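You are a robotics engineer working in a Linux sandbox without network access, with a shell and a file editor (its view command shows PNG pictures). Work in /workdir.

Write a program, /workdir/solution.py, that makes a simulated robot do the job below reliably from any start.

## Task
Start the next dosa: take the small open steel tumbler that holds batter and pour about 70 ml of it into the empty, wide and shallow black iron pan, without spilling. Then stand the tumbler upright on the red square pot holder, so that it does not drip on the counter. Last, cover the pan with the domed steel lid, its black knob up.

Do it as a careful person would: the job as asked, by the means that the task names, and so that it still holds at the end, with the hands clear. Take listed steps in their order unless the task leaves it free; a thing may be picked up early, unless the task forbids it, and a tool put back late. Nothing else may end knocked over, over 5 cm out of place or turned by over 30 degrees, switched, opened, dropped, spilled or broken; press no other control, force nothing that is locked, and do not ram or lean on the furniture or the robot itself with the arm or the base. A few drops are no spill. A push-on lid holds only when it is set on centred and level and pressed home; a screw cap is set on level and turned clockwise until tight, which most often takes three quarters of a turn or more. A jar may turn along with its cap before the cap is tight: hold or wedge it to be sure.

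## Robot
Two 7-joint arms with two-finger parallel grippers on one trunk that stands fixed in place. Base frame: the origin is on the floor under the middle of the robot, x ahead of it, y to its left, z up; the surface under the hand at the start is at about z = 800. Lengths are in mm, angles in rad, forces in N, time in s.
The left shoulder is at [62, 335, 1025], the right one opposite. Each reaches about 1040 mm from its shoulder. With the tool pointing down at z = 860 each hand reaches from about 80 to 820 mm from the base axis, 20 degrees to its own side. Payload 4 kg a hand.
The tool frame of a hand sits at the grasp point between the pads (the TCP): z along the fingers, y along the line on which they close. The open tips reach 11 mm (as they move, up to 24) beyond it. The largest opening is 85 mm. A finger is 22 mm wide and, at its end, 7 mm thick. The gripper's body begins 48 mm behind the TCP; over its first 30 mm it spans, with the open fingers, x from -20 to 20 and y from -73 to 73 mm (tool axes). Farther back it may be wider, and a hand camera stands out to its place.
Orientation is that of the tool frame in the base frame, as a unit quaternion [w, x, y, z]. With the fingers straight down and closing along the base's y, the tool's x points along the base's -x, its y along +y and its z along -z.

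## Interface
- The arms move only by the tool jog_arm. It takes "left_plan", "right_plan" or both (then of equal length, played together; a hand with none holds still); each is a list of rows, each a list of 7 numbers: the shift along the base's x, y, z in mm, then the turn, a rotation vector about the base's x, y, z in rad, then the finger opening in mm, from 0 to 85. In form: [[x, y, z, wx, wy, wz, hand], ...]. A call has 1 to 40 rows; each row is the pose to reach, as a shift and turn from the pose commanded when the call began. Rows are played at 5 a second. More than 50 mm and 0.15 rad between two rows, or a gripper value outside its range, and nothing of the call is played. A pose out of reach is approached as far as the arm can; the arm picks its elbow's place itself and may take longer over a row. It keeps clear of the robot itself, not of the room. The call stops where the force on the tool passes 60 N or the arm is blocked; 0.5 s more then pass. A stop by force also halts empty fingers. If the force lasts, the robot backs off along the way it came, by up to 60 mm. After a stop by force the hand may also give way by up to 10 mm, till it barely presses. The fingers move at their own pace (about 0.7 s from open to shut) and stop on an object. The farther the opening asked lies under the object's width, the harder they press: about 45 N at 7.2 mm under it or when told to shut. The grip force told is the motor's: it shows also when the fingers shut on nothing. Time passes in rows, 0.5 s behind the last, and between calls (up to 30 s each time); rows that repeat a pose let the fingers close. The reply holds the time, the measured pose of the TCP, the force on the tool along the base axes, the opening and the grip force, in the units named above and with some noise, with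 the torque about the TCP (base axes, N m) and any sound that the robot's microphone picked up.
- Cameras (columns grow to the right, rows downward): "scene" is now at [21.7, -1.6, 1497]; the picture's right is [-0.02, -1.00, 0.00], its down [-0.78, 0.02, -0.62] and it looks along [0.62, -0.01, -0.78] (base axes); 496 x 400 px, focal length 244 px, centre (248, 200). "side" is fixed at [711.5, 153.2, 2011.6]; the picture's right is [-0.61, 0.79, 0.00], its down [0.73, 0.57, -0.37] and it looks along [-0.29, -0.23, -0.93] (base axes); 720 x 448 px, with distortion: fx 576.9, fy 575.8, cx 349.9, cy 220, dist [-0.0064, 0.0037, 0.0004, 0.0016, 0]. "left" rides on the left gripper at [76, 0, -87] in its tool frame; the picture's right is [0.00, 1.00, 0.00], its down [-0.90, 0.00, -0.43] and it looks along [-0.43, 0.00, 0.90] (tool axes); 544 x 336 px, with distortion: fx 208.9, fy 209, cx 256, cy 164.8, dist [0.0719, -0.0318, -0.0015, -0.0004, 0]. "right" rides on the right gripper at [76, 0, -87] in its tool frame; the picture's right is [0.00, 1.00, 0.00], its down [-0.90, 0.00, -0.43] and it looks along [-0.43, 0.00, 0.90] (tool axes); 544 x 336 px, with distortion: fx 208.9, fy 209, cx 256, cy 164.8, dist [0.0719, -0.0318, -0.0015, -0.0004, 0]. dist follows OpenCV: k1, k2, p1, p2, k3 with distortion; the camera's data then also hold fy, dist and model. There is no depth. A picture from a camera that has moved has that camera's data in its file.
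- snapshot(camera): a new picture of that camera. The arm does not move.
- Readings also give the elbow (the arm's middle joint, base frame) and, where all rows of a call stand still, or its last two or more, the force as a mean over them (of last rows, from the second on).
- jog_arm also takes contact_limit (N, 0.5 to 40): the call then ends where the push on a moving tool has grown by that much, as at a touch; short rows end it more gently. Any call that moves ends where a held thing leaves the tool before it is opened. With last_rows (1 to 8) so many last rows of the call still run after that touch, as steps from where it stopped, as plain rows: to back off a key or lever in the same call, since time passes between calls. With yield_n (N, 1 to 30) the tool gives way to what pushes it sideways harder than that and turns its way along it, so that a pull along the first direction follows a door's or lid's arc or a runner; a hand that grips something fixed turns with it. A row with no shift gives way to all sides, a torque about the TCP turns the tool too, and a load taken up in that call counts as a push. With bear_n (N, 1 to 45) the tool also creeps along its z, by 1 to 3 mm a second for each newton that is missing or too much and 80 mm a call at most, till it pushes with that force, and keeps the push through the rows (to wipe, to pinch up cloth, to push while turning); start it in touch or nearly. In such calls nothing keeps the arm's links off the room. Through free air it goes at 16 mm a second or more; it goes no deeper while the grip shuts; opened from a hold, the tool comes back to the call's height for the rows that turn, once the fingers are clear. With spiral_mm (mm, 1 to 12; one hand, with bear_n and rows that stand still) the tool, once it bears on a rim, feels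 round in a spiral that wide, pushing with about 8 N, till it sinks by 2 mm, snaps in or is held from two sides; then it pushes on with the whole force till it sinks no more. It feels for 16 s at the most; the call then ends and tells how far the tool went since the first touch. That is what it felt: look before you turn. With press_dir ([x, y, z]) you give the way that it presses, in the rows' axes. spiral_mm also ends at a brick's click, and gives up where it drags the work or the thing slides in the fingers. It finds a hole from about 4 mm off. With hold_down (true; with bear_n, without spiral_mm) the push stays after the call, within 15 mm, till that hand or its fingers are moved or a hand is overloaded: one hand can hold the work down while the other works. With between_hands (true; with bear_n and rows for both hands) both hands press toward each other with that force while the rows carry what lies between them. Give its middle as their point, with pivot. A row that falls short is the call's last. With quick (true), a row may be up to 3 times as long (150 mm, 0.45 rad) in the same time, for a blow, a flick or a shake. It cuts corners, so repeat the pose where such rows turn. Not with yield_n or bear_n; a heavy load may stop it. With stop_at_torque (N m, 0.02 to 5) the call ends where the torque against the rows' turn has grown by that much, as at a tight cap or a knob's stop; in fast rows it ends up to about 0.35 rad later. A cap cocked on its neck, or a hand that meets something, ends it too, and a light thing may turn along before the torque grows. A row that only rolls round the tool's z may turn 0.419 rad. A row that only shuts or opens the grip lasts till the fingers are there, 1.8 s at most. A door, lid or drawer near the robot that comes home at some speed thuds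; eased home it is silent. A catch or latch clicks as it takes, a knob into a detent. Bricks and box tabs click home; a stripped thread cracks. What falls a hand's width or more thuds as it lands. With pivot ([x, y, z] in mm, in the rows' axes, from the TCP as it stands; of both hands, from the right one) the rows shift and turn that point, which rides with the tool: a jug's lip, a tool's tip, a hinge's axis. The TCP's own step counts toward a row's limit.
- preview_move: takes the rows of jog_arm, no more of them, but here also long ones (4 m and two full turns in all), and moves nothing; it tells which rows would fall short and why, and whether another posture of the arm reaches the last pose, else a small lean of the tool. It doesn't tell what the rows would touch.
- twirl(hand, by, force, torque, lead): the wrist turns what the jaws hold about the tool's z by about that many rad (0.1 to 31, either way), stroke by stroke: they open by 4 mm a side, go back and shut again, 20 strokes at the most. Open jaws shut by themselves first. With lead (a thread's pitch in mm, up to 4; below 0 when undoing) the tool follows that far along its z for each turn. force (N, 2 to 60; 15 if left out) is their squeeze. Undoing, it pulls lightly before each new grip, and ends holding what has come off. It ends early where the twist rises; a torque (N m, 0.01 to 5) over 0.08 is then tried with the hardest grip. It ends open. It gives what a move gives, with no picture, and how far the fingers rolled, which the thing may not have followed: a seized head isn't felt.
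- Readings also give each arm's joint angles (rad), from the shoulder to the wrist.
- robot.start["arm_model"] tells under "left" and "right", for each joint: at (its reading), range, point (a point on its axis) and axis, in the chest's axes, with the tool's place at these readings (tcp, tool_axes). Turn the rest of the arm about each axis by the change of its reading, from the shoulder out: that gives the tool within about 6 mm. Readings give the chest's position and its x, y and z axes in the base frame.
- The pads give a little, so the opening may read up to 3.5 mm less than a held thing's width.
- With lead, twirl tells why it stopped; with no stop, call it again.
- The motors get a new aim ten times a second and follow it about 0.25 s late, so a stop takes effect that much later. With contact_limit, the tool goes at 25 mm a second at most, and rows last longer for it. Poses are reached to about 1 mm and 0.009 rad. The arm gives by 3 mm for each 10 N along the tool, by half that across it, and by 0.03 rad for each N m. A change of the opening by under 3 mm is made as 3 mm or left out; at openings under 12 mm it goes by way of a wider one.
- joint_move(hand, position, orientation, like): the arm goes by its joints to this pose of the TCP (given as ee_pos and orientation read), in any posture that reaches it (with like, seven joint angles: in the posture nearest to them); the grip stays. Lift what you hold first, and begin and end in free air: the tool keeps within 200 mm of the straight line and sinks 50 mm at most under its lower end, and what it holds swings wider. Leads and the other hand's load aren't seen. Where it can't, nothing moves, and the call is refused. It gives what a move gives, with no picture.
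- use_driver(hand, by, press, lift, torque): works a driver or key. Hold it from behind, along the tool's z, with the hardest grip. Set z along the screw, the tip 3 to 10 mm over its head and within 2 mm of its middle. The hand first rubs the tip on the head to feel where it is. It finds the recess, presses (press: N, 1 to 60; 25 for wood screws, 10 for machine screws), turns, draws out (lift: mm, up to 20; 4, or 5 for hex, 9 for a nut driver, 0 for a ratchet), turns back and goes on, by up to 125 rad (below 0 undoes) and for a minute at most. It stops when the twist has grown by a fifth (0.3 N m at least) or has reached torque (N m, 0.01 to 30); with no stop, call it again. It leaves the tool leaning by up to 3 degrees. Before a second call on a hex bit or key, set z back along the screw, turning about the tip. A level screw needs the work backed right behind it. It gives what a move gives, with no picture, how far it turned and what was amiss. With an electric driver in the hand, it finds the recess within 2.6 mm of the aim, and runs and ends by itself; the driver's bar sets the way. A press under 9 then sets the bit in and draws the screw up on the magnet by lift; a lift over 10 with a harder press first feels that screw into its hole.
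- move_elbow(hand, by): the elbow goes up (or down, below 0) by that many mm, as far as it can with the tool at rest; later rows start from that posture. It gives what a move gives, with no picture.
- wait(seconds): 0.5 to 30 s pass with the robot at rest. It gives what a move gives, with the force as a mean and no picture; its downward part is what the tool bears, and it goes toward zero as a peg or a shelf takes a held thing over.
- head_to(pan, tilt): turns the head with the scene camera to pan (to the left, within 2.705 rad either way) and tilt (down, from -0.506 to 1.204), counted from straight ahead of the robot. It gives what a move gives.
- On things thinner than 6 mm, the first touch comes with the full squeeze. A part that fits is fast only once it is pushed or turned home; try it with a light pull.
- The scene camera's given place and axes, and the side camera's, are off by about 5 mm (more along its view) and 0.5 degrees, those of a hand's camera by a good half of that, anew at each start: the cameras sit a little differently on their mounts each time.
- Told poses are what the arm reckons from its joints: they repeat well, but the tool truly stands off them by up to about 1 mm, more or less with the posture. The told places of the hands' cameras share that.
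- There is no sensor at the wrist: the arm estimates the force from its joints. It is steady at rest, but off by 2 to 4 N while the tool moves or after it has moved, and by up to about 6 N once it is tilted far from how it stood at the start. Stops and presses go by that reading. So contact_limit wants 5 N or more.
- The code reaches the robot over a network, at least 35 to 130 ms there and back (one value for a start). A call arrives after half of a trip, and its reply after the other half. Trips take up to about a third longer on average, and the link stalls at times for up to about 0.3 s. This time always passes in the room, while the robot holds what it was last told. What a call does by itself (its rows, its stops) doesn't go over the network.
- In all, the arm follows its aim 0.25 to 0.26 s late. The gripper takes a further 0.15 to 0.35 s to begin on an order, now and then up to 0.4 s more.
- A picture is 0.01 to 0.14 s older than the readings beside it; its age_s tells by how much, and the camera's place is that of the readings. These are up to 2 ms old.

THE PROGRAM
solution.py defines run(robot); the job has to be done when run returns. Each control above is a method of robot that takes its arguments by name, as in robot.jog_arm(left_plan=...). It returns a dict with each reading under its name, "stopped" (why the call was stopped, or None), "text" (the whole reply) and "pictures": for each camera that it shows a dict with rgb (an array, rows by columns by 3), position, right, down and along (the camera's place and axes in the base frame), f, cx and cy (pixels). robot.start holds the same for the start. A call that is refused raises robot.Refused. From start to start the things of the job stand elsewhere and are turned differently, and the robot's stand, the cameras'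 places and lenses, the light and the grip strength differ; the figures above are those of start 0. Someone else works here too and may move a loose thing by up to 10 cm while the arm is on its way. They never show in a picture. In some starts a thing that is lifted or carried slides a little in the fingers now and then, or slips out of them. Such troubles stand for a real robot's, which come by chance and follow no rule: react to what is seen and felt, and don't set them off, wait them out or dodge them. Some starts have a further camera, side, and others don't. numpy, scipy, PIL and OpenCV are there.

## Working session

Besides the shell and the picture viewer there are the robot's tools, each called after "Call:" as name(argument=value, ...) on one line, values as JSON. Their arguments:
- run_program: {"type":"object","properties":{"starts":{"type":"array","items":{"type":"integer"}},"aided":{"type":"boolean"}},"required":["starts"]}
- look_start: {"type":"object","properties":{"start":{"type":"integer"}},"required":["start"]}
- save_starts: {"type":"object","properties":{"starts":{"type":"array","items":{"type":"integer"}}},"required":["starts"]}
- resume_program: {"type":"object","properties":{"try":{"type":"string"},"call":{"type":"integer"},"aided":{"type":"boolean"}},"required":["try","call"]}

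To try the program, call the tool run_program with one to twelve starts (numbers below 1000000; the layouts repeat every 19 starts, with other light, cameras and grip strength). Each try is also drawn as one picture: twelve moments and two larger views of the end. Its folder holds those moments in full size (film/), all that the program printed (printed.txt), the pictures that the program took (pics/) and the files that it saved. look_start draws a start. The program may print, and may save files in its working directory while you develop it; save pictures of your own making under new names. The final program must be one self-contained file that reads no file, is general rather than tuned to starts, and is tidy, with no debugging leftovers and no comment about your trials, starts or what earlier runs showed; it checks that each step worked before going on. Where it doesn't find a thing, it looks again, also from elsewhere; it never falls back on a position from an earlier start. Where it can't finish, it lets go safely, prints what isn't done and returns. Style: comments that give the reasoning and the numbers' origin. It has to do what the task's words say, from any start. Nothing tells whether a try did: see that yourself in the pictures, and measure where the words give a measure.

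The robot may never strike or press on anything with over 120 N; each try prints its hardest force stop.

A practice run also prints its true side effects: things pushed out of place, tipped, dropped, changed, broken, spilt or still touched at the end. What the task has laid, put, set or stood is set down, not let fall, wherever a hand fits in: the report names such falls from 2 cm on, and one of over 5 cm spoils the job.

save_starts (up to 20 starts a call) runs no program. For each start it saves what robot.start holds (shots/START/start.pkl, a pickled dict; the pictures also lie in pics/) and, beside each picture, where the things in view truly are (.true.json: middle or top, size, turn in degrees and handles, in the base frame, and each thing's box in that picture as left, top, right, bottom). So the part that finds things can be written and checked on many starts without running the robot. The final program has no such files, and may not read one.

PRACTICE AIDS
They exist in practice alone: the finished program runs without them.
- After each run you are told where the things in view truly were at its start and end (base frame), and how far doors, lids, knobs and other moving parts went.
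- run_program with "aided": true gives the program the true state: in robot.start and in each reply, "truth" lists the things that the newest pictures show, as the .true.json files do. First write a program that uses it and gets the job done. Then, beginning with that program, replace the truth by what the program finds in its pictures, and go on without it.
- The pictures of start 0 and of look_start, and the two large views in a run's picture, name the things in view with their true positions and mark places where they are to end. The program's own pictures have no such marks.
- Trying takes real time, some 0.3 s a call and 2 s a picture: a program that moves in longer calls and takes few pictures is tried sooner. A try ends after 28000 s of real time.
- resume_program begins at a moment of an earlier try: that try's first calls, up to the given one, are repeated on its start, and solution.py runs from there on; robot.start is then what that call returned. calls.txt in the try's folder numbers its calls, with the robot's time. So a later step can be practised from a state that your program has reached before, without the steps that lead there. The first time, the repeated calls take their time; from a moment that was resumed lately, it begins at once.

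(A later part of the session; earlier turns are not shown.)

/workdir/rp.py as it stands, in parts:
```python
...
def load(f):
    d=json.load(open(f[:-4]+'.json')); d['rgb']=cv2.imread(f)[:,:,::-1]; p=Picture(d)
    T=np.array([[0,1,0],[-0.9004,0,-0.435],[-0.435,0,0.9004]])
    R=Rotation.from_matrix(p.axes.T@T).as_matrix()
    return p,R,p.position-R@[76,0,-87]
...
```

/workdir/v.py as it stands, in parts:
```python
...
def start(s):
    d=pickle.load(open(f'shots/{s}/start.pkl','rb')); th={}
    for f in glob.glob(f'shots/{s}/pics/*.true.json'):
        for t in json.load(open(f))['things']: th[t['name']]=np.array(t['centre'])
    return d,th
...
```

```bash
cd /workdir && cat build.sh && wc -l src/*.py && cat src/a_head.py && cat src/d_motion.py
```

```text
#!/bin/bash
cd /workdir
cat src/[a-e]_*.py > solution.py
case $1 in
 truth) cat src/z_dev.py >> solution.py; echo "USE_TRUTH = True" >> solution.py;;
 dev) cat src/z_dev.py >> solution.py; echo "USE_TRUTH = False" >> solution.py;;
esac
python3 -c "import runpy; runpy.run_path('solution.py')" && wc -l solution.py
   76 src/a_head.py
  289 src/b_vision.py
   81 src/c_batter.py
  256 src/d_motion.py
  399 src/e_job.py
   89 src/z_dev.py
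 1190 total
"""Start the next dosa: pour 70 ml of batter, stand the tumbler on the pot holder, cover the pan.

The right hand takes the tumbler and the left hand the lid. Each works across the body, because
a hand that is tilted far enough to reach the pan has no room close to its own shoulder.
Tumbler, lid and pan are found as circles of known size, and the amount poured is read from
the fall of the batter's level, which the hand camera sees inside the held tumbler.
Lengths are in mm, angles in rad and volumes in ml, all in the base frame.
"""
from dataclasses import dataclass, replace
from itertools import chain
from typing import Callable

import cv2
import numpy as np
from scipy.ndimage import gaussian_filter1d, map_coordinates, maximum_filter
from scipy.optimize import least_squares
from scipy.spatial.transform import Rotation

UP = np.array([0.0, 0.0, 1.0])
rad = np.radians

# The things' sizes, measured on pictures from several sides.
COUNTER_Z = 800.0
TUMBLER_HEIGHT = 95.5
TUMBLER_RIM = 37.6          # outer radius of the flared lip
HOLDER_SIDE = 140.0
HOLDER_TOP = COUNTER_Z + 11.0     # a little pressed in by the tumbler
LID_RIM = 116.0
LID_RIM_HEIGHT = 2.0
KNOB_RADIUS = 16.0
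KNOB_HEIGHT = 59.0          # from the lid's rim to the widest part of its knob
PAN_RIM = 124.5
PAN_RIM_Z = 965.0           # on the burner
DOSA_RADIUS = 103.3         # poured batter covers the pan's flat floor
DOSA_Z = 950.0
LID_SEAT_Z = 961.0          # the lid's rim sits a little inside the pan's

# Where to search, as (x from, x to, y from, y to): the counter in reach, and the stove behind it.
WORKTOP = (120.0, 640.0, -560.0, 660.0)
STOVE = (620.0, 980.0, -340.0, 560.0)


class Failed(Exception):
    """A step can't be finished."""


def turn(rotvec):
    return Rotation.from_rotvec(rotvec).as_matrix()


def turn_between(a, b):
    """The rotation vector that takes orientation a to orientation b."""
    return Rotation.from_matrix(b @ a.T).as_rotvec()


def unit(v):
    return v / np.linalg.norm(v, axis=-1, keepdims=True)


def compass(angle):
    return np.array([np.cos(angle), np.sin(angle), 0.0])


def flat(v):
    return v * np.array([1.0, 1.0, 0.0])


def circle(centre, radius, axis=UP, count=120):
    a = np.linspace(0, 2 * np.pi, count, endpoint=False)[:, None]
    u = unit(np.cross([0.0, 1.0, 0.0], axis))
    return centre + radius * (np.cos(a) * u + np.sin(a) * np.cross(unit(axis), u))


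def around(point, reach):
    return (point[0] - reach, point[0] + reach, point[1] - reach, point[1] + reach)



# ---------------------------------------------------------------------------------- moving

ROW_TIME = 0.2
MOST_ROWS = 40
OPEN, SHUT = 85.0, 0.0
SHOULDER = np.array([62.0, 335.0, 0.0])     # the left one, from the chest
TOOL_LENGTH = 309.0         # from the wrist to the grasp point, by the arm model
WRIST_ROOM = 315.0          # the elbow folds no further than 243 from shoulder to wrist; this leaves a margin
CARRY_Z = 1005.0            # a load's underside clears the pan, the tallest thing on the way, by 40 mm
CLEAR_Z = 1110.0            # an empty hand clears everything, the lid on the pan included
LOWEST_WRIST = 975.0        # the wrist, some 65 mm in radius, passes 45 mm over the knob of the lid on the counter
TOUCH = 6.0                 # N; over the 4 N by which the force reading wanders


class Blocked(Failed):
    """An arm didn't get to where it was sent."""

    def __init__(self, hand):
        super().__init__(f"the {hand.name} arm was stopped on its way")
        self.hand = hand


class Unseen(Failed):
    """The load can't be made out in the hand's picture."""


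def tilted(heading, pitch):
    """The tool's orientation with the fingers along heading, pitch below level, and the camera on top."""
    along = compass(heading) * np.cos(pitch) - UP * np.sin(pitch)
    top = compass(heading) * np.sin(pitch) + UP * np.cos(pitch)
    return np.column_stack([top, np.cross(along, top), along])


def eased(rows):
    """Fractions of a way for so many rows, starting and ending gently. The peak speed is pi / 2 of the mean."""
    return (1 - np.cos(np.pi * np.arange(1, rows + 1) / rows)) / 2


class Hand:
    """One arm, moved to poses in the base frame."""

    def __init__(self, robot, name):
        self.robot, self.name = robot, name
        self.side = 1 if name == "left" else -1
        self.chest = np.array(robot.start["chest position"])
        self.shoulder = self.chest + SHOULDER * [1, self.side, 1]
        self.model = {key: np.array(value) for key, value in robot.start["arm_model"][name].items()}
        self.opening = OPEN
        self.load = None        # the Thing in the fingers
        self.rim = None         # the centre of its rim and its axis, in the tool frame
        self.axis = None
        self.place = "start"    # or "park" or "work"
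        self.note(robot.start)

    def note(self, reply):
        w, x, y, z = reply[self.name + "_orientation"]
        self.orientation = Rotation.from_quat([x, y, z, w]).as_matrix()
        self.position = np.array(reply[self.name + "_ee_pos"], float)
        self.gap, self.time, self.stopped = reply[self.name + "_finger_gap"], reply["time_s"], reply.get("stopped")
        if self.load and self.gap < self.load.width - 15:
            name, self.load = self.load.name, None
            raise Failed(f"the {name} slipped out of the fingers")

    def check_at(self, position, orientation):
        if self.stopped or np.linalg.norm(position - self.position) > 8 \
                or np.linalg.norm(turn_between(self.orientation, orientation)) > 0.05:
            raise Blocked(self)

    def look(self):
        return Picture(self.robot.snapshot(camera=self.name)["pictures"][self.name])

    def wait(self, seconds):
        self.note(self.robot.wait(seconds=seconds))

    def play(self, poses, **options):
        """Plays up to 40 poses as rows."""
        rows = [[*map(float, position - self.position), *map(float, turn_between(self.orientation, orientation)),
                 self.opening] for position, orientation in poses]
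        self.note(self.robot.jog_arm(**{self.name + "_plan": rows}, **options))

    def follow(self, poses):
        self.play(poses)
        self.check_at(*poses[-1])

    def move(self, position, orientation=None, speed=180.0, spin=0.4):
        """Goes in a straight line, at no more than speed (mm/s) and spin (rad/s)."""
        start, facing = self.position, self.orientation
        shift = position - start
        twist = np.zeros(3) if orientation is None else turn_between(facing, orientation)
        rows = np.pi / 2 * max(np.linalg.norm(shift) / speed, np.linalg.norm(twist) / spin) / ROW_TIME
        calls = int(rows // MOST_ROWS) + 1
        way = eased(max(2, int(np.ceil(rows / calls))))
        for call in range(calls):
            self.follow([(start + shift * f, turn(twist * f) @ facing) for f in (call + way) / calls])

    def grip(self, opening):
        """Opens or shuts the fingers in place; a row that does only this lasts until they are there."""
        self.opening = opening
        self.play([(self.position, self.orientation)] * 2)

    def lower(self, depth):
        """Sinks by up to depth until the load touches down, and tells whether it did.

        Short rows keep the overrun behind the touch to a few newtons.
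        """
        goal = self.position[2] - depth
        steps = np.linspace(0, depth, int(np.clip(depth / 1.5, 2, MOST_ROWS)) + 1)[1:]
        self.play([(self.position - step * UP, self.orientation) for step in steps], contact_limit=TOUCH)
        if self.stopped:
            return True
        # The arm gives so much that a touch may show only as a lag behind its aim. Rows count from
        # that aim, so the lag is taken back, or the hand would sink by it on letting go.
        lag = self.position[2] - goal
        self.play([(self.position + lag * UP, self.orientation)] * 2)
        return lag > 2.5

    def release(self):
        """Lets the load go and backs out the way the hand came in. The fingers spread fully only once clear."""
        way, self.load = self.load.way_in, None
        self.grip(min(OPEN, self.gap + 20))
        grasp_point, heading = self.position, self.heading()
        for short, above in way[-2::-1]:
            self.move(grasp_point - short * compass(heading) + above * UP, speed=80)
            self.opening = OPEN

    def pose_at(self, angles):
        """The tool's pose for joint angles, by the arm model."""
        position, orientation = self.model["tcp"], self.model["tool_axes"].T
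        for point, axis, by in reversed(list(zip(self.model["point"], self.model["axis"], angles - self.model["at"]))):
            swing = turn(axis * by)
            position, orientation = point + swing @ (position - point), swing @ orientation
        return self.chest + position, orientation

    def posture_for(self, position, orientation):
        """The joint angles for a pose, with the elbow on top and the last joint in mid range.

        Left to itself, the arm may choose a flipped wrist, whose last joint runs out of travel in pouring.
        """
        def misses(angles):
            reached, facing = self.pose_at(angles)
            return np.hstack([(reached - position) / TOOL_LENGTH, turn_between(orientation, facing),
                              angles[2], 0.01 * (angles - usual)])

        wrist = position - TOOL_LENGTH * orientation[:, 2] - self.shoulder
        usual = np.array([-self.side * np.arctan2(wrist[1], wrist[0]), 0.4, 0.0, 2.0, 0.5, -0.7, 0.0])
        return least_squares(misses, usual).x

    def swing(self, position, orientation):
        """Takes the empty hand to a pose by its joints, in a posture from which it can carry and pour."""
        x, y, z, w = Rotation.from_matrix(orientation).as_quat().tolist()
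        self.note(self.robot.joint_move(hand=self.name, position=position.tolist(), orientation=[w, x, y, z],
                                        like=self.posture_for(position, orientation).tolist()))
        self.check_at(position, orientation)

    def raise_elbow(self):
        """With the tool at rest. It takes the wrist's joints off their ends, if that is what held the arm back."""
        self.note(self.robot.move_elbow(hand=self.name, by=200))

    def go_to(self, place):
        """Parks the empty hand out to its own side, clear of the other arm and the head's view, or brings it to work.

        Between the two it passes ahead of its shoulder, high over everything on the counter.
        """
        if place == self.place:
            return
        self.rise()
        if "work" in (place, self.place):
            bearing = -self.side * rad(12)
            self.swing(self.shoulder + 450 * compass(bearing) + 190 * UP, tilted(3 * bearing, rad(35)))
        if place == "park":
            bearing = self.side * rad(45)
            self.swing(self.shoulder + 400 * compass(bearing) + 290 * UP, tilted(bearing, rad(50)))
        self.place = place

    def rise(self):
        """Straight up to where nothing is in the way: an empty hand open, a load upright."""
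        if self.load:
            rim = self.load_rim()
            self.carry(flat(rim) + max(rim[2], CARRY_Z + self.load.rim_height) * UP, self.heading(), speed=100)
            return
        if self.opening != OPEN:
            self.grip(OPEN)
        if self.position[2] < CLEAR_Z - 10:
            self.move(flat(self.position) + CLEAR_Z * UP)

    def heading_for(self, target, pitch, back=0.0):
        """Points the fingers away from the shoulder, turned inward as far as the wrist needs for room,
        at the target and up to back short of it."""
        reach = flat(target - self.shoulder)
        lengths = TOOL_LENGTH * np.cos(pitch) + np.linspace(0, back, 5)
        for inward in rad(np.arange(0, 120, 2)):
            heading = np.arctan2(reach[1], reach[0]) - self.side * inward
            if np.linalg.norm(reach - lengths[:, None] * compass(heading), axis=1).min() > WRIST_ROOM:
                break
        return heading

    def pose_for(self, rim, heading, tip=np.eye(3)):
        """The tool's pose that puts the load's rim at rim, the load upright and then turned by tip.

        If the load has slid so that this would bring the wrist too low, it is left to lean a little instead.
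        """
        nominal = tilted(heading, self.load.pitch)
        orientation = tip @ turn(np.cross(nominal @ self.axis, UP)) @ nominal
        wrist = rim - orientation @ (self.rim + [0, 0, TOOL_LENGTH])
        lean = max(0.0, LOWEST_WRIST - wrist[2]) / TOOL_LENGTH
        orientation = turn(np.cross(UP, compass(heading)) * lean) @ orientation
        return rim - orientation @ self.rim, orientation

    def carry(self, rim, heading, speed=150.0):
        self.move(*self.pose_for(rim, heading), speed=speed)

    def look_at(self, spot):
        """A picture of spot from above and short of it, so that it shows beyond the fingers and their load."""
        self.go_to("work")
        if self.load:
            stand = flat(spot) - 305 * compass(self.heading_for(spot, self.load.pitch))
            self.carry(stand + (CARRY_Z + self.load.rim_height + 30) * UP, self.heading_for(stand, self.load.pitch))
        else:
            heading = self.heading_for(spot, rad(40), back=150)
            self.swing(flat(spot) - 150 * compass(heading) + 1150 * UP, tilted(heading, rad(40)))
        return self.look()

    def check_load(self):
        """Measures how the load sits in the fingers now, as it may have slid. Gives the picture."""
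        picture = self.look()
        rim, axis, share = self.load.find_held(picture, self.load_rim(), self.load_axis(),
                                               self.position, self.orientation[:, 1])
        if share < self.load.in_view:
            raise Unseen(f"the {self.load.name} can't be made out in the fingers")
        self.rim = self.orientation.T @ (rim - self.position)
        if np.linalg.norm(axis - self.load_axis()) > rad(1.5):      # less is the fit's own scatter
            self.axis = self.orientation.T @ axis
        return picture

    def lift(self):
        """Rises with the load and measures it; if that fails, again before other backgrounds, by turning inward."""
        self.rise()
        rim = self.load_rim()
        for inward in rad([15, 30]):
            try:
                return self.check_load()
            except Unseen:
                self.carry(rim, self.heading_for(rim, self.load.pitch) - self.side * inward)
        return self.check_load()

    def load_rim(self):
        return self.position + self.orientation @ self.rim

    def load_axis(self):
        return self.orientation @ self.axis

    def heading(self):
        along = np.cross(UP, self.orientation[:, 1])
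        return np.arctan2(along[1], along[0])
```

```bash
cd /workdir && cat src/e_job.py
```

```text
# ---------------------------------------------------------------------------------- the job

AMOUNT = 70.0
FIRST_POUR = 60.0           # a degree of tilt is 4 ml, so this can't overshoot; the rest is topped up
CLOSE_ENOUGH = 3.0          # about what the level can be read to
LOW_LEVEL = 11.0            # 20 ml, about the least that is left after pouring
LIP_BEARING = rad(60)       # from the fingers' heading to the point of the lip that pours: clear of the left finger
HEAD_VIEWS = ((0, 0.9), (0.4, 0.8), (-0.4, 0.8), (0, 0.6))
TRIES = 8


@dataclass
class Thing:
    """What a hand needs to know to take a round thing from the side."""
    name: str
    find: Callable
    find_held: Callable
    rim_height: float
    grip: tuple             # the grasp point, as (short of the axis, above the rim)
    pitch: float
    width: float            # the fingers' opening on it
    in_view: float          # the least share of its rim that shows while it is held
    way_in: list            # where to stop and look on the way to it, as (short of it, above it)

    def grasp_point(self, rim, heading, stand_off):
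        short, above = np.add(self.grip, stand_off)
        return rim - short * compass(heading) + above * UP


# Gripped 26 under the rim with the fingers 25 degrees down, the rim clears the palm by 7 mm, the hand camera
# sees the batter, and the wrist passes over the lid. The last stretch runs along the fingers, under the lip.
TUMBLER = Thing("tumbler", find_tumbler, find_held_tumbler, TUMBLER_HEIGHT, grip=(4, -26), pitch=rad(25), width=65,
                in_view=0.66, way_in=[(120, 130), (60, 58), (60, 28), (0, 0)])
# The pan is out of reach for a hand that points down. At 30 degrees the finger tips end 3 mm over the dome,
# and the knob can slide 17 mm down the pads before it comes off them.
LID = Thing("lid", find_lid, find_held_lid, LID_RIM_HEIGHT, grip=(12, KNOB_HEIGHT - 3), pitch=rad(30), width=33,
            in_view=0.35, way_in=[(110, 140), (48, 48), (0, 0)])
# A lid that lies askew lifts its dome toward the finger tips, so it is taken 5 mm higher.
ASKEW_LID = replace(LID, find=find_lid_by_knob, grip=(10, KNOB_HEIGHT + 2))


class Spout:
    """Tips the held tumbler about its lip, over the middle of the pan."""

    def __init__(self, hand, pan):
        self.hand, self.pan = hand, flat(pan)
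        self.heading = hand.heading_for(pan, TUMBLER.pitch)
        self.outward = compass(self.heading + LIP_BEARING)
        self.tilt = 0.0

    def approach(self):
        position, orientation = self.pose(0.0)
        self.hand.move(position + 25 * UP, orientation, speed=150)
        self.hand.move(position, orientation, speed=80)

    def pose(self, tilt):
        """The lip stays as low as it can, so that nothing splashes, while the foot keeps 14 mm over the pan's rim."""
        tip = turn(np.cross(UP, self.outward) * tilt)
        foot = (tip @ (-10 * self.outward - TUMBLER_HEIGHT * UP))[2]
        lip = self.pan - 8 * self.outward + (PAN_RIM_Z + 14 + max(-foot, 30)) * UP
        return self.hand.pose_for(lip - tip @ self.outward * TUMBLER_RIM, self.heading, tip)

    def tip(self, tilt, rate):
        start, self.tilt = self.tilt, tilt
        rows = min(MOST_ROWS, int(np.pi / 2 * abs(tilt - start) / rate / ROW_TIME) + 2)
        self.hand.follow([self.pose(start + (tilt - start) * f) for f in eased(rows)])

    def steady(self):
        """Makes up for any slide in the fingers, which would change the tilt. Gives the picture taken for it."""
        picture = self.hand.check_load()
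        seen = picture, self.hand.load_rim(), self.hand.load_axis()
        self.hand.move(*self.pose(self.tilt))
        return seen

    def pour(self, brink, tilt):
        """Goes briskly to just short of the brink, slowly on to tilt, and holds that until the batter stops running."""
        try:
            self.tip(brink - rad(6), rad(25))
            self.steady()
            self.tip(tilt - rad(2), rad(4))
            self.tilt = tilt
            until = self.hand.time + 7
            while self.hand.time < until:
                self.steady()
        finally:
            if self.hand.load:
                self.tip(0.0, rad(25))


class Job:
    def __init__(self, robot):
        self.robot = robot
        self.left, self.right = Hand(robot, "left"), Hand(robot, "right")
        self.at_first = None        # the batter in the tumbler before any was poured
        self.expected = None        # and what should be in it now
        self.taken_from = None      # the load's rim and the hand's heading where it was taken
        self.sight_error = 0.0      # how much too high the hand camera saw the load while it still stood there
        self.pan = None
        self.lid_carried = False    # from then on the lid may be on the pan

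    # ------------------------------------------------------------------ finding

    def head_view(self):
        return Picture(self.robot.snapshot(camera="scene")["pictures"]["scene"])

    def head_views(self):
        for pan, tilt in HEAD_VIEWS:
            self.robot.head_to(pan=pan, tilt=tilt)
            yield self.head_view()

    @staticmethod
    def hand_views(hand, box):
        for y in np.linspace(box[2], box[3], 5)[1:4]:
            yield hand.look_at(np.array([np.mean(box[:2]), y, COUNTER_Z]))

    @staticmethod
    def search(name, find, *views):
        """Looks from one place after another until find gives an answer."""
        for picture in chain(*views):
            found = find(picture)
            if found is not None:
                return found
        raise Failed(f"the {name} is nowhere to be seen")

    def search_worktop(self, hand, name, find):
        return self.search(name, find, self.head_views(), self.hand_views(hand, WORKTOP))

    def locate_pan(self, hand, find):
        """The head sees the black pan poorly, so only what the hand camera confirms from straight before it counts."""
        def confirm(guess):
            return None if guess is None else find(hand.look_at(guess), around(guess, 130))

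        seen = confirm(self.pan)
        if seen is None:
            seen = self.search("pan", lambda picture: confirm(find(picture, STOVE)),
                               self.hand_views(hand, STOVE), self.head_views())
        self.pan = seen
        return seen

    def locate(self, hand, thing):
        """Clears the head's view and finds the rim of a thing on the worktop.

        In so wide a field a stove knob or a glint may fit three quarters of a ring, so more is asked for.
        """
        self.left.go_to("park")
        self.right.go_to("park")
        return self.search_worktop(hand, thing.name, lambda picture: thing.find(picture, WORKTOP, COUNTER_Z, 0.77))

    # ------------------------------------------------------------------ taking and setting down

    def close_in(self, hand, thing, rim, stand):
        """Goes to the grasp point and looks at each stop, beginning anew whenever the thing has been moved."""
        hand.go_to("work")
        stop = 0
        for _ in range(TRIES * len(thing.way_in)):
            rim = flat(rim) + (stand + thing.rim_height) * UP
            if stop == 0:
                hand.rise()
                heading = hand.heading_for(rim, thing.pitch, back=thing.way_in[0][0])
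                hand.swing(thing.grasp_point(rim, heading, thing.way_in[0]), tilted(heading, thing.pitch))
            else:
                hand.move(thing.grasp_point(rim, heading, thing.way_in[stop]), tilted(heading, thing.pitch), speed=60)
            seen = thing.find(hand.look(), around(rim, 130), stand)
            if seen is None:
                raise Failed(f"the {thing.name} is out of the hand's sight")
            # The head's aim is good to 25 mm. Closer in, the open fingers have 5 mm to spare.
            stop = stop + 1 if np.linalg.norm(flat(seen - rim)) < (5 if stop else 25) else 0
            rim = flat(seen) + rim[2] * UP
            if stop == len(thing.way_in):
                return rim, heading
        raise Failed(f"the {thing.name} doesn't stay in its place")

    def grasp(self, hand, thing, rim, stand):
        """Shuts the fingers on a thing, and gives a picture of it between them."""
        self.taken_from = rim, _ = self.close_in(hand, thing, rim, stand)
        hand.grip(SHUT)
        if abs(hand.gap - thing.width) > 6:
            raise Failed(f"the fingers missed the {thing.name}")
        picture = hand.look()
        seen = thing.find(picture, around(rim, 30), stand)
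        if seen is None:        # the shut fingers hide a part of it
            seen = rim
        hand.load = thing
        hand.rim, hand.axis = hand.orientation.T @ (seen - hand.position), hand.orientation.T @ UP
        self.sight_error = seen[2] - rim[2]
        return picture

    def set_down(self, hand, rim, heading):
        """From a little above, lowers the load until it rests with its rim at rim, and lets it go."""
        rim = rim + self.sight_error * UP
        hand.check_load()
        height = 25.0
        # A stop above the place comes from a slide on the way down or a quirk of the force reading. A true one recurs.
        for allowance in (5, 5, 9, 13):
            hand.carry(rim + (height + 5) * UP, heading, speed=60)
            touched = hand.lower(height + 5 + 8)
            hand.check_load()
            height = hand.load_rim()[2] - rim[2]
            if touched and height < allowance:
                return hand.release()
            if height < -5:
                raise Failed(f"nothing bears the {hand.load.name} where it should stand")
        raise Failed(f"something is in the way under the {hand.load.name}")

    def carry_back(self, hand):
        """Brings the load to 45 mm over the place where it was taken."""
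        rim, heading = self.taken_from
        hand.rise()
        for height in (hand.load_rim()[2], rim[2] + 45):
            hand.carry(flat(rim) + height * UP, heading)

    def put_back(self, hand):
        self.carry_back(hand)
        self.set_down(hand, *self.taken_from)

    # ------------------------------------------------------------------ the steps

    def take_tumbler(self):
        hand = self.right
        if not hand.load:
            rim, stand = self.locate(hand, TUMBLER), COUNTER_Z
            # The head can't see heights to the holder's thickness, but it can see whether the tumbler is within it.
            holder = find_holder(self.head_view(), around(rim, 100))
            if holder is not None and np.linalg.norm(flat(rim - holder)) < HOLDER_SIDE / 2:
                stand = HOLDER_TOP
            picture = self.grasp(hand, TUMBLER, rim, stand)
            if self.at_first is None:
                self.expected = volume_at(level_on_far_wall(picture, hand.load_rim(), UP))
        hand.lift()

    def batter_left(self, spout):
        """The middle one of three estimates, any one of which may be misled."""
        self.right.wait(3)          # for the batter to settle
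        picture, rim, axis = spout.steady()
        self.check_tumbler_grip(picture, rim, axis)
        readings = [volume_at(read(picture, rim, axis)) for read in (level_on_far_wall, level_by_outline)]
        return np.median([self.expected, *readings])

    def check_tumbler_grip(self, picture, rim, axis):
        """Sets the tumbler down for a new grip if it has slid so far that a low level couldn't be read.

        A fresh grip shows 0.6 of the batter's edge; with only a third, a reading may be 10 ml out. A rim more
        than 52 mm over the grasp point is seen too flat. Before pouring, room is left for a further slide.
        """
        least_share, most_height = (0.43, 42) if self.at_first is None else (0.37, 52)
        _, in_view = batter_edge(picture, rim, axis, LOW_LEVEL)
        if in_view.mean() > least_share and self.right.rim @ self.right.axis < most_height:
            return
        if self.at_first is None:
            self.put_back(self.right)
        else:                       # once poured from, it would drip on the counter
            self.persist(self.stand_tumbler)
        raise Failed("the tumbler had slid in the fingers and needs a new grip")

    def pour(self):
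        self.take_tumbler()
        spout = Spout(self.right, self.locate_pan(self.right, find_pan))
        spout.approach()
        left = self.batter_left(spout)
        self.at_first = self.at_first or left
        extra = 0.0                 # how much more tilt this batter takes than the model says
        for _ in range(TRIES):
            poured = self.at_first - left
            if poured > AMOUNT - CLOSE_ENOUGH:
                self.check_batter_in_pan()
                print(f"Poured about {poured:.0f} ml.")
                return
            self.expected = max(0.0, self.at_first - (FIRST_POUR if poured < FIRST_POUR - 10 else AMOUNT))
            spout.pour(tilt_that_leaves(left), tilt_that_leaves(self.expected) + extra)
            left = self.batter_left(spout)
            extra += np.clip(tilt_that_leaves(self.expected) - tilt_that_leaves(left), -rad(2), rad(2))
        raise Failed(f"only {self.at_first - left:.0f} ml came out")

    def check_batter_in_pan(self):
        """The level tells only that batter has left the tumbler, not where it went."""
        self.search("poured batter", lambda picture: find_filled_pan(picture, around(self.pan, 130)),
                    [self.right.look_at(self.pan)], self.hand_views(self.right, STOVE), self.head_views())

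    def stand_tumbler(self):
        hand = self.right
        self.take_tumbler()
        holder = self.search_worktop(hand, "pot holder", lambda picture: find_holder(picture, WORKTOP))
        heading = hand.heading_for(holder, TUMBLER.pitch, back=TUMBLER.way_in[0][0])
        for foot in (CARRY_Z, HOLDER_TOP + 45):
            hand.carry(flat(holder) + (foot + TUMBLER_HEIGHT) * UP, heading)
            seen = find_holder(self.head_view(), WORKTOP)
            if seen is not None and np.linalg.norm(seen - holder) > 20:
                raise Failed("the pot holder has been moved")
        self.set_down(hand, holder + TUMBLER_HEIGHT * UP, heading)
        if not self.tumbler_stands(hand.look(), holder):
            raise Failed("the tumbler doesn't stand well on the pot holder")

    @staticmethod
    def tumbler_stands(picture, holder):
        """Within 40 mm of the holder's middle, the whole foot is on it. Only an upright tumbler is found at all."""
        rim = find_tumbler(picture, around(holder, 60), HOLDER_TOP)
        seen = find_holder(picture, around(holder, 100))
        return rim is not None and np.linalg.norm(flat(rim - (holder if seen is None else seen))) < 40

    def take_lid(self):
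        """If the knob uses up a third of the pads already in being lifted, a new grip is safer than the long way."""
        hand = self.left
        self.grasp(hand, LID, self.locate(hand, LID), COUNTER_Z)
        gripped = hand.rim
        hand.lift()
        if np.linalg.norm(hand.rim - gripped) > 6:
            print("Gripping the lid anew, since it slid in the fingers.")
            self.put_back(hand)
            self.grasp(hand, LID, self.taken_from[0], COUNTER_Z)

    def lid_sits(self, picture):
        """Off centre, the lid dips into the pan by 0.7 degrees a mm, so a level lid is a centred one.

        One that dips far has a part of its rim sunk in the batter, and fits badly.
        """
        lid = find_lid(picture, around(self.pan, 30), LID_SEAT_Z)
        if lid is None:
            return False
        _, axis, share = fit_ring(picture, lid, LID_RIM, lean_doubt=0.03, with_knob=True)
        return share > 0.72 and axis @ UP > np.cos(rad(5))

    def cover_pan(self):
        hand = self.left
        if self.lid_carried and not hand.load:
            picture = hand.look_at(self.pan)
            if self.lid_sits(picture):
                return
            askew = ASKEW_LID.find(picture, around(self.pan, 100), LID_SEAT_Z)
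            if askew is not None:
                self.grasp(hand, ASKEW_LID, askew, LID_SEAT_Z)
        if not hand.load:
            self.take_lid()
        self.lid_carried = True
        hand.lift()
        pan = flat(self.locate_pan(hand, find_filled_pan))
        hand.check_load()
        heading = hand.heading_for(pan, LID.pitch)
        hand.carry(pan + (CARRY_Z + LID_RIM_HEIGHT) * UP, heading)
        self.set_down(hand, pan + (LID_SEAT_Z + LID_RIM_HEIGHT) * UP, heading)
        if not self.lid_sits(hand.look()):
            raise Failed("the lid doesn't sit well on the pan")

    def tumbler_still_stands(self):
        self.left.go_to("park")
        self.right.go_to("park")
        holders = ((picture, find_holder(picture, WORKTOP)) for picture in self.head_views())
        return any(holder is not None and self.tumbler_stands(picture, holder) for picture, holder in holders)

    def clear_hands(self):
        """Parks both arms. The tumbler was left alone for a while, so it is looked at once more."""
        if self.right.load or not self.tumbler_still_stands():
            self.stand_tumbler()
            self.right.go_to("park")

    # ------------------------------------------------------------------ mishaps

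    def persist(self, step):
        """Each step begins from whatever is in the hands and to be seen, so it can simply be done again."""
        blocks = 0
        for tries_left in reversed(range(TRIES)):
            try:
                self.left.rise()
                self.right.rise()
                return step()
            except (Failed, self.robot.Refused) as why:
                blocks += isinstance(why, Blocked)
                if not tries_left or blocks > 1:        # what stops an arm twice won't give way
                    raise
                print(f"Trying again, since {why}.")
                if isinstance(why, Blocked):
                    why.hand.raise_elbow()

    def let_go(self):
        """Puts what is still held back where it was taken, by touch alone, and gets the hands clear."""
        for hand in (self.left, self.right):
            try:
                if hand.load:
                    self.carry_back(hand)
                    hand.lower(60)
                    hand.release()
                hand.go_to("park")
            except (Failed, self.robot.Refused) as why:
                print(f"The {hand.name} hand stays where it is, since {why}.")


def run(robot):
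    job = Job(robot)
    steps = [(job.pour, "pouring 70 ml into the pan"), (job.stand_tumbler, "standing the tumbler on the pot holder"),
             (job.cover_pan, "covering the pan"), (job.clear_hands, "the last check")]
    for done, (step, _) in enumerate(steps):
        try:
            job.persist(step)
        except (Failed, robot.Refused) as why:
            print(f"Stopped, since {why}. Not done: {'; '.join(name for _, name in steps[done:])}.")
            job.let_go()
            return
    print("Done: the batter is poured, the tumbler stands on the pot holder and the pan is covered.")
```

```bash
cd /workdir && cat t60.py && cat src/z_dev.py && python3 t60.py | head -80; cat kin.py
```

```text
from t59 import *
import time
for name,thing,xs,ys in (('right',TUMBLER,(140,240,350,480,590),(-250,-160,-60,50,200,300,480)),('left',LID,(200,300,400,500,780),(-460,-360,-200,-70,30,130))):
    H=Hand(Rb,name); lim=H.model['range']; worst=[]
    for x in xs:
        for y in ys:
            rim=np.array([x,y,(800 if x<700 else 961)+thing.rim_height]); h=H.heading_for(rim,thing.pitch,back=thing.way_in[0][0])
            p,R=thing.grasp_point(rim,h,thing.way_in[0]),tilted(h,thing.pitch)
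            t=time.time(); q=H.posture_for(p,R); t=time.time()-t; pp,RR=H.pose_at(q)
            m=np.minimum(q-lim[:,0],lim[:,1]-q).min()
            if q[5]>0 or m<0.3 or abs(q[6])>1 or np.linalg.norm(pp-p)>3 or (x,y) in ((350,-60),(300,-70)): print(name,x,y,'h%.0f'%np.degrees(h),q,'err %.1f'%np.linalg.norm(pp-p),'margin %.2f t %.2f'%(m,t))
    for b,r,z,k,pt in ((-H.side*rad(12),450,190,3,35),(H.side*rad(45),400,290,1,50)):
        print(name,'park',H.posture_for(H.shoulder+r*compass(b)+z*UP,tilted(k*b,rad(pt))))
    for spot in ((780,-80),(800,110),(800,335),(380,-255),(380,50),(380,355)):
        spot=np.array([*spot,800.]); h=H.heading_for(spot,rad(40),back=150)
        print(name,'look',spot[:2],H.posture_for(flat(spot)-150*compass(h)+1150*UP,tilted(h,rad(40))))


# ---- development harness
import pickle, inspect, sys
np.set_printoptions(precision=1, suppress=True, linewidth=200)
_truth = {}
_notes = []
class _Spy:
    def __init__(s, robot): s._r = robot; s.start = s.last = robot.start; s.Refused = robot.Refused; s.n = 0; s._t(robot.start)
    def _t(s, r):
        for t in r.get("truth", []):
            old = _truth.get(t["name"])
            if t["name"] in ("steel tumbler", "steel pan lid", "iron dosa pan", "pot holder") and old and np.linalg.norm(np.subtract(old["centre"], t["centre"])) > 3:
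                h = {"steel tumbler": "right", "steel pan lid": "left"}.get(t["name"])
                if not h or s.last[h + "_finger_gap"] > 80: print("MOVED #%d" % s.n, t["name"], old["centre"], t["centre"])
            _truth[t["name"]] = t
    def __getattr__(s, name):
        def call(**kw):
            r = getattr(s._r, name)(**kw); s.n += 1; s._t(r)
            who = [f.function for f in inspect.stack()[1:9] if not f.function.startswith("<")]
            if name == "snapshot":
                tag = "-".join([w for w in who if w not in ("look", "look_at", "head_view", "head_views", "hand_views", "search", "search_worktop", "confirm")][:2])
                pickle.dump(dict(r, last={k: v for k, v in s.last.items() if k not in ("pictures", "text")}), open("snap_%03d_%s_%s.pkl" % (s.n, kw["camera"], tag), "wb"))
                for n in ("steel tumbler", "steel pan lid"):
                    for t in r.get("truth", []):
                        h = "right" if "tumb" in n else "left"
                        if t["name"] == n and s.last[h + "_finger_gap"] < 80:
                            w, x, y, z = s.last[h + "_orientation"]
                            print("   #%d true in hand" % s.n, Rotation.from_quat([x, y, z, w]).as_matrix().T @ (np.array(t["centre"]) - s.last[h + "_ee_pos"]), "tilt", t["tilt"])
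            else:
                s.last = r
                h = kw.get("hand") or ("left" if "left_plan" in kw else "right" if "right_plan" in kw else None)
                extra = [l for l in r["text"].split("\n") if "reach" in l or "sound" in l or "heard" in l]
                if h:
                    print("   #%d t%.0f %s %s" % (s.n, r["time_s"], h[0], "/".join(who[1:5])), np.round(r[h + "_ee_pos"]).astype(int), "q", np.array(r[h + "_joint angles"]), "ez %.0f gap %.1f" % (r[h + "_elbow"][2], r[h + "_finger_gap"]), r["stopped"] or "", extra or "")
                if extra or r["stopped"] and "contact_limit" not in kw: print("EVENT #%d" % s.n, (r["stopped"] or "")[:150], str(extra)[:200])
            return r
        return call
def _logged(find, name, z):
    def f(picture, box, *a, **k):
        c = find(picture, box, *a, **k)
        t = _truth.get(name)
        if t:
            t = np.array([*t["centre"][:2], t["foot_top_z"][z > 0] + (2 if z == 0 else -0.5)])
            print("   find", name, None if c is None else c - t)
            if USE_TRUTH: return t
        else: print("   find", name, c)
        return c
    return f
find_tumbler = TUMBLER.find = _logged(find_tumbler, "steel tumbler", 1)
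find_lid = LID.find = _logged(find_lid, "steel pan lid", 0)
ASKEW_LID.find = _logged(find_lid_by_knob, "steel pan lid", 0)
find_pan = _logged(find_pan, "iron dosa pan", 1)
find_holder = _logged(find_holder, "pot holder", 1)
_check = Hand.check_load
def check_load(self):
    try: return _check(self)
    finally:
        if self.load: print("   held", self.rim, np.degrees([np.arctan2(-self.axis[2], self.axis[0]) - self.load.pitch, self.axis[1]]), "share %.2f" % _share[0], "rim z %.1f" % self.load_rim()[2])
Hand.check_load = check_load
_share = [0]; _held = refit_held
def refit_held(*a, **k):
    r = _held(*a, **k); _share[0] = r[2]; return r
for _n in ("level_on_far_wall", "level_by_outline"):
    def _w(f, n):
        def g(*a):
            r = f(*a); print("   %s %.1f ml" % (n, volume_at(r))); return r
        return g
    globals()[_n] = _w(globals()[_n], _n)
_pour = Spout.pour
def _p(s, b, t): print("   pour", np.degrees([b, t])); return _pour(s, b, t)
Spout.pour = _p
_lower = Hand.lower
def _l(s, d):
    z = s.position[2]; r = _lower(s, d); print("   lower %.1f went %.1f" % (d, z - s.position[2]), r); return r
Hand.lower = _l
_fit = fit_ring
def fit_ring(picture, centre, radius, *a, **k):
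    r = _fit(picture, centre, radius, *a, **k)
    if sys._getframe(1).f_code.co_name == "lid_sits": print("   lid lean %.1f share %.2f" % (np.degrees(np.arccos(r[1][2])), r[2]), "true", [(np.subtract(_truth[n]["centre"], _truth["iron dosa pan"]["centre"]), _truth[n]["tilt"]) for n in _truth if n == "steel pan lid"])
    return r
_run = run
def run(robot):
    import sys
    out = sys.stdout
    sys.stdout = open("log.txt", "w", buffering=1)
    try: _run(_Spy(robot))
    finally: sys.stdout = out
    print("".join(l for l in open("log.txt") if l[:5] in ("MOVED", "EVENT", "Tryin", "Stopp", "Done:", "Poure", "Gripp", "The l", "The r"))[-500:])
right 140 -250 h146 [-0.35  0.6   0.    1.85  2.9  -1.81 -0.17] err 0.1 margin 0.15 t 0.01
right 140 -160 h148 [-0.11  0.58  0.    1.89  2.73 -1.75 -0.28] err 0.1 margin 0.30 t 0.01
right 140 200 h118 [ 0.57  0.42 -0.    2.24  1.71 -1.15 -0.53] err 0.1 margin 0.30 t 0.01
right 140 300 h107 [ 0.88  0.42 -0.    2.25  1.25 -0.92 -0.5 ] err 0.0 margin 0.28 t 0.01
right 240 -250 h108 [-0.79  0.59  0.    1.88  2.71 -1.75 -0.29] err 0.1 margin 0.29 t 0.01
right 350 -60 h96 [-0.38  0.47  0.    2.12  2.2  -1.43 -0.48] err 0.1 margin 0.41 t 0.01
right 350 200 h90 [ 0.41  0.42 -0.    2.25  1.42 -1.   -0.52] err 0.1 margin 0.28 t 0.01
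right 350 300 h78 [ 0.85  0.41 -0.    2.26  0.7  -0.74 -0.33] err 0.0 margin 0.27 t 0.01
right 480 200 h70 [ 0.49  0.42 -0.    2.23  0.99 -0.81 -0.45] err 0.0 margin 0.30 t 0.01
right 590 50 h58 [ 0.11  0.42 -0.    2.24  1.17 -0.88 -0.49] err 0.0 margin 0.29 t 0.01
right park [-0.25 -0.16 -0.    1.88  2.23 -0.92 -1.87]
right park [-0.8  -0.21  0.    1.4  -0.01  1.25  0.02]
right look [780. -80.] [ 0.32  0.18 -0.    1.68 -0.03  0.41  0.04]
right look [800. 110.] [ 0.53  0.4  -0.    1.37 -0.02  0.5   0.03]
right look [800. 335.] [ 0.73  0.77 -0.    0.72 -0.01  0.77  0.01]
right look [ 380. -255.] [-0.88  0.23  0.    1.62  2.48 -1.88 -0.87]
right look [380.  50.] [-0.02  0.06  0.    1.82  2.25 -1.4  -1.31]
right look [380. 355.] [ 1.13  0.16 -0.    1.7  -0.03  0.4   0.03]
left 300 -70 h-104 [ 0.06  0.39  0.    2.17  2.01 -1.23 -0.62] err 0.1 margin 0.36 t 0.01
left 400 -200 h-80 [ 0.49  0.35 -0.    2.24  1.29 -0.78 -0.62] err 0.1 margin 0.29 t 0.01
left 500 -200 h-55 [ 0.77  0.34 -0.    2.26  0.32 -0.52 -0.19] err 0.0 margin 0.27 t 0.01
left 780 -460 h-48 [ 0.83  1.13 -0.    0.09 -0.01  0.87  0.01] err 1.9 margin 0.05 t 0.02
left 780 -360 h-44 [ 0.76  0.77 -0.    0.84 -0.02  0.48  0.02] err 0.1 margin 0.81 t 0.01
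left 780 -200 h-37 [ 0.63  0.5  -0.    1.34 -0.04  0.26  0.05] err 0.1 margin 1.19 t 0.01
left 780 -70 h-29 [ 0.5   0.34 -0.    1.59 -0.07  0.17  0.08] err 0.1 margin 0.94 t 0.01
left 780 30 h-23 [ 0.39  0.24 -0.    1.72 -0.1   0.13  0.11] err 0.1 margin 0.81 t 0.01
left 780 130 h-16 [ 0.26  0.17 -0.    1.82 -0.12  0.11  0.13] err 0.2 margin 0.71 t 0.01
left park [-0.25 -0.16 -0.    1.88  2.23 -0.92 -1.87]
left park [-0.8  -0.21  0.    1.4  -0.01  1.25  0.02]
left look [780. -80.] [ 0.51  0.33 -0.    1.48 -0.03  0.46  0.03]
left look [800. 110.] [ 0.28  0.2  -0.    1.66 -0.03  0.41  0.04]
left look [800. 335.] [-0.02  0.13 -0.    1.75 -0.03  0.4   0.04]
left look [ 380. -255.] [ 0.71  0.04  0.    1.85  2.31 -0.67 -1.99]
left look [380.  50.] [-0.33  0.09  0.    1.79  2.33 -1.61 -1.13]
left look [380. 355.] [-1.19  0.24  0.    1.6   2.5  -1.9  -0.85]
import numpy as np, pickle
from base import *
class Arm:
    def __init__(s,start,h):
        m=start['arm_model'][h]; s.at=np.array(m['at']); s.rng=np.array(m['range']); s.pt=np.array(m['point']); s.ax=np.array(m['axis']); s.ax/=np.linalg.norm(s.ax,axis=1)[:,None]
        s.tcp=np.array(m['tcp']); s.R0=np.array(m['tool_axes']).T; s.c=np.array(start['chest position'])
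    def fk(s,q):
        R=np.eye(3); t=np.zeros(3); P=[];A=[]
        for i in range(7):
            P.append(R@s.pt[i]+t+s.c); A.append(R@s.ax[i])
            Ri=rv(s.ax[i]*(q[i]-s.at[i])); t=t+R@(s.pt[i]-Ri@s.pt[i]); R=R@Ri
        return R@s.tcp+t+s.c,R@s.R0,np.array(P),np.array(A)
    def ik(s,p,R,q,it=100,up=True):
        q=np.array(q,float)
        for _ in range(it):
            pp,RR,P,A=s.fk(q)
            e=np.r_[(p-pp)/300,Rot.from_matrix(R@RR.T).as_rotvec()]
            J=np.vstack([np.cross(A,pp-P).T/300,A.T])
            Ji=J.T@np.linalg.inv(J@J.T+1e-3*np.eye(6))
            g=np.zeros(7)
            if up: g[:3]=np.cross(A[:3],P[3]-P[:3])[:,2]/400*0.3
            mid=s.rng.mean(1); half=np.diff(s.rng).ravel()/2; u=(q-mid)/half
            g-=np.sign(u)*np.clip(np.abs(u)-0.85,0,1)*3
            d=Ji@e+(np.eye(7)-np.linalg.pinv(J)@J)@g*(_<it-10)
            d*=min(1,0.3/max(1e-9,np.abs(d).max()))
            q=np.clip(q+d,s.rng[:,0],s.rng[:,1])
        pp,RR,P,A=s.fk(q)
        return q,np.linalg.norm(p-pp),np.linalg.norm(Rot.from_matrix(R@RR.T).as_rotvec()),P
if __name__=='__main__':
    np.set_printoptions(precision=2,suppress=True,linewidth=200)
    st=pickle.load(open('shots/0/start.pkl','rb'))
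    L=Arm(st,'left'); Rr=Arm(st,'right')
    print(L.fk([0.546, 0.52, -0.293, 1.337, 0.15, 1.309, 2.302])[:2])
    for name,A,pts in (('left',L,[(237,169,875),(255,182,875),(236,47,875),(323,-60,875),(486,77,875),(294,296,890),(396,472,890),(463,373,890),(352,203,890)]),('right',Rr,[(299,-358,855),(322,-83,855),(400,-253,855),(779,-129,1000),(829,-29,1000)])):
      for p in pts:
        for pitch in (40,):
          out=[]
          for hd in range(-150,151,30):
            q0=np.array([0.4,0.3,-0.2,1.5,0,1.2,-0.5]) if name=='left' else np.array([0.5,0.3,0,1.5,0,1.2,-0.5])
            q,e,ea,P=A.ik(np.array(p,float),tool_R(np.radians(hd),np.radians(pitch)),q0,60)
            m=np.min(np.minimum(q-A.rng[:,0],A.rng[:,1]-q))
            out.append('%d:%s'%(hd,'%.2f'%m if e<2 and ea<.02 else ' -- '))
          print(name,p,pitch,' '.join(out))
```

```bash
cd /workdir && diff old/final_v4.py solution.py; python3 -c "
import pickle,glob
s=pickle.load(open(sorted(glob.glob('shots/*/start.pkl'))[0],'rb'))
import numpy as np
np.set_printoptions(precision=3,suppress=True)
for k,v in s['arm_model']['right'].items(): print(k,np.array(v))
"
```

```text
465a466,469
>     def __init__(self, hand):
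>         super().__init__(f"the {hand.name} arm was stopped on its way")
>         self.hand = hand
> 
489c493,495
<         self.shoulder = np.array(robot.start["chest position"]) + SHOULDER * [1, self.side, 1]
---
>         self.chest = np.array(robot.start["chest position"])
>         self.shoulder = self.chest + SHOULDER * [1, self.side, 1]
>         self.model = {key: np.array(value) for key, value in robot.start["arm_model"][name].items()}
509c515
<             raise Blocked(f"the {self.name} arm was stopped on its way")
---
>             raise Blocked(self)
568,569c574,580
<     def swing(self, position, orientation):
<         """Takes the empty hand to a pose by its joints, with the elbow up and the wrist's rolls in mid range.
---
>     def pose_at(self, angles):
>         """The tool's pose for joint angles, by the arm model."""
>         position, orientation = self.model["tcp"], self.model["tool_axes"].T
>         for point, axis, by in reversed(list(zip(self.model["point"], self.model["axis"], angles - self.model["at"]))):
>             swing = turn(axis * by)
>             position, orientation = point + swing @ (position - point), swing @ orientation
>         return self.chest + position, orientation
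571c582,585
<         From that posture the arm can carry and pour without running into a joint's end.
---
>     def posture_for(self, position, orientation):
>         """The joint angles for a pose, with the elbow on top and the last joint in mid range.
> 
>         Left to itself, the arm may choose a flipped wrist, whose last joint runs out of travel in pouring.
572a587,591
>         def misses(angles):
>             reached, facing = self.pose_at(angles)
>             return np.hstack([(reached - position) / TOOL_LENGTH, turn_between(orientation, facing),
>                               angles[2], 0.01 * (angles - usual)])
> 
574,575c593,597
<         bearing = np.arctan2(wrist[1], wrist[0])
<         like = [float(-self.side * bearing), 0.4, 0.0, 2.0, 0.5, -0.7, 0.0]
---
>         usual = np.array([-self.side * np.arctan2(wrist[1], wrist[0]), 0.4, 0.0, 2.0, 0.5, -0.7, 0.0])
>         return least_squares(misses, usual).x
> 
>     def swing(self, position, orientation):
>         """Takes the empty hand to a pose by its joints, in a posture from which it can carry and pour."""
577,578c599,600
<         reply = self.robot.joint_move(hand=self.name, position=position.tolist(), orientation=[w, x, y, z], like=like)
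<         self.note(reply)
---
>         self.note(self.robot.joint_move(hand=self.name, position=position.tolist(), orientation=[w, x, y, z],
>                                         like=self.posture_for(position, orientation).tolist()))
580a603,606
>     def raise_elbow(self):
>         """With the tool at rest. It takes the wrist's joints off their ends, if that is what held the arm back."""
>         self.note(self.robot.move_elbow(hand=self.name, by=200))
> 
1047a1074,1075
>                 if isinstance(why, Blocked):
>                     why.hand.raise_elbow()
at [ 0.527  0.006  0.045  1.227 -0.001  1.909  2.66 ]
range [[-3.054  3.054]
 [-2.199  2.199]
 [-3.054  3.054]
 [ 0.035  2.531]
 [-3.054  3.054]
 [-2.042  2.042]
 [-3.054  3.054]]
point [[  60.  -330.  -128.4]
 [  62.7 -334.6    0. ]
 [  66.9 -339.6  210.4]
 [  65.  -333.3  420.8]
 [ 236.3 -236.6  490. ]
 [ 324.8 -190.2  525.1]
 [ 324.7 -190.   357.7]]
axis [[ 0.     0.     1.   ]
 [-0.503  0.865  0.   ]
 [-0.005 -0.003 -1.   ]
 [-0.463  0.886 -0.   ]
 [-0.836 -0.437 -0.332]
 [-0.463  0.886  0.   ]
 [-0.    -0.001  1.   ]]
slides [False False False False False False False]
tcp [ 324.8 -189.9  215.6]
tool_axes [[-1.     0.    -0.   ]
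 [ 0.     1.     0.001]
 [ 0.     0.001 -1.   ]]
```

```bash
cd /workdir && ./build.sh dev && ls runs | tail -5 && ls runs/035_start161 | head
```

```text
1191 solution.py
035_start161
035_start162
036_start161
037_start161
038_start161
calls.txt
film
film.png
pics
printed.txt
solution.py
```

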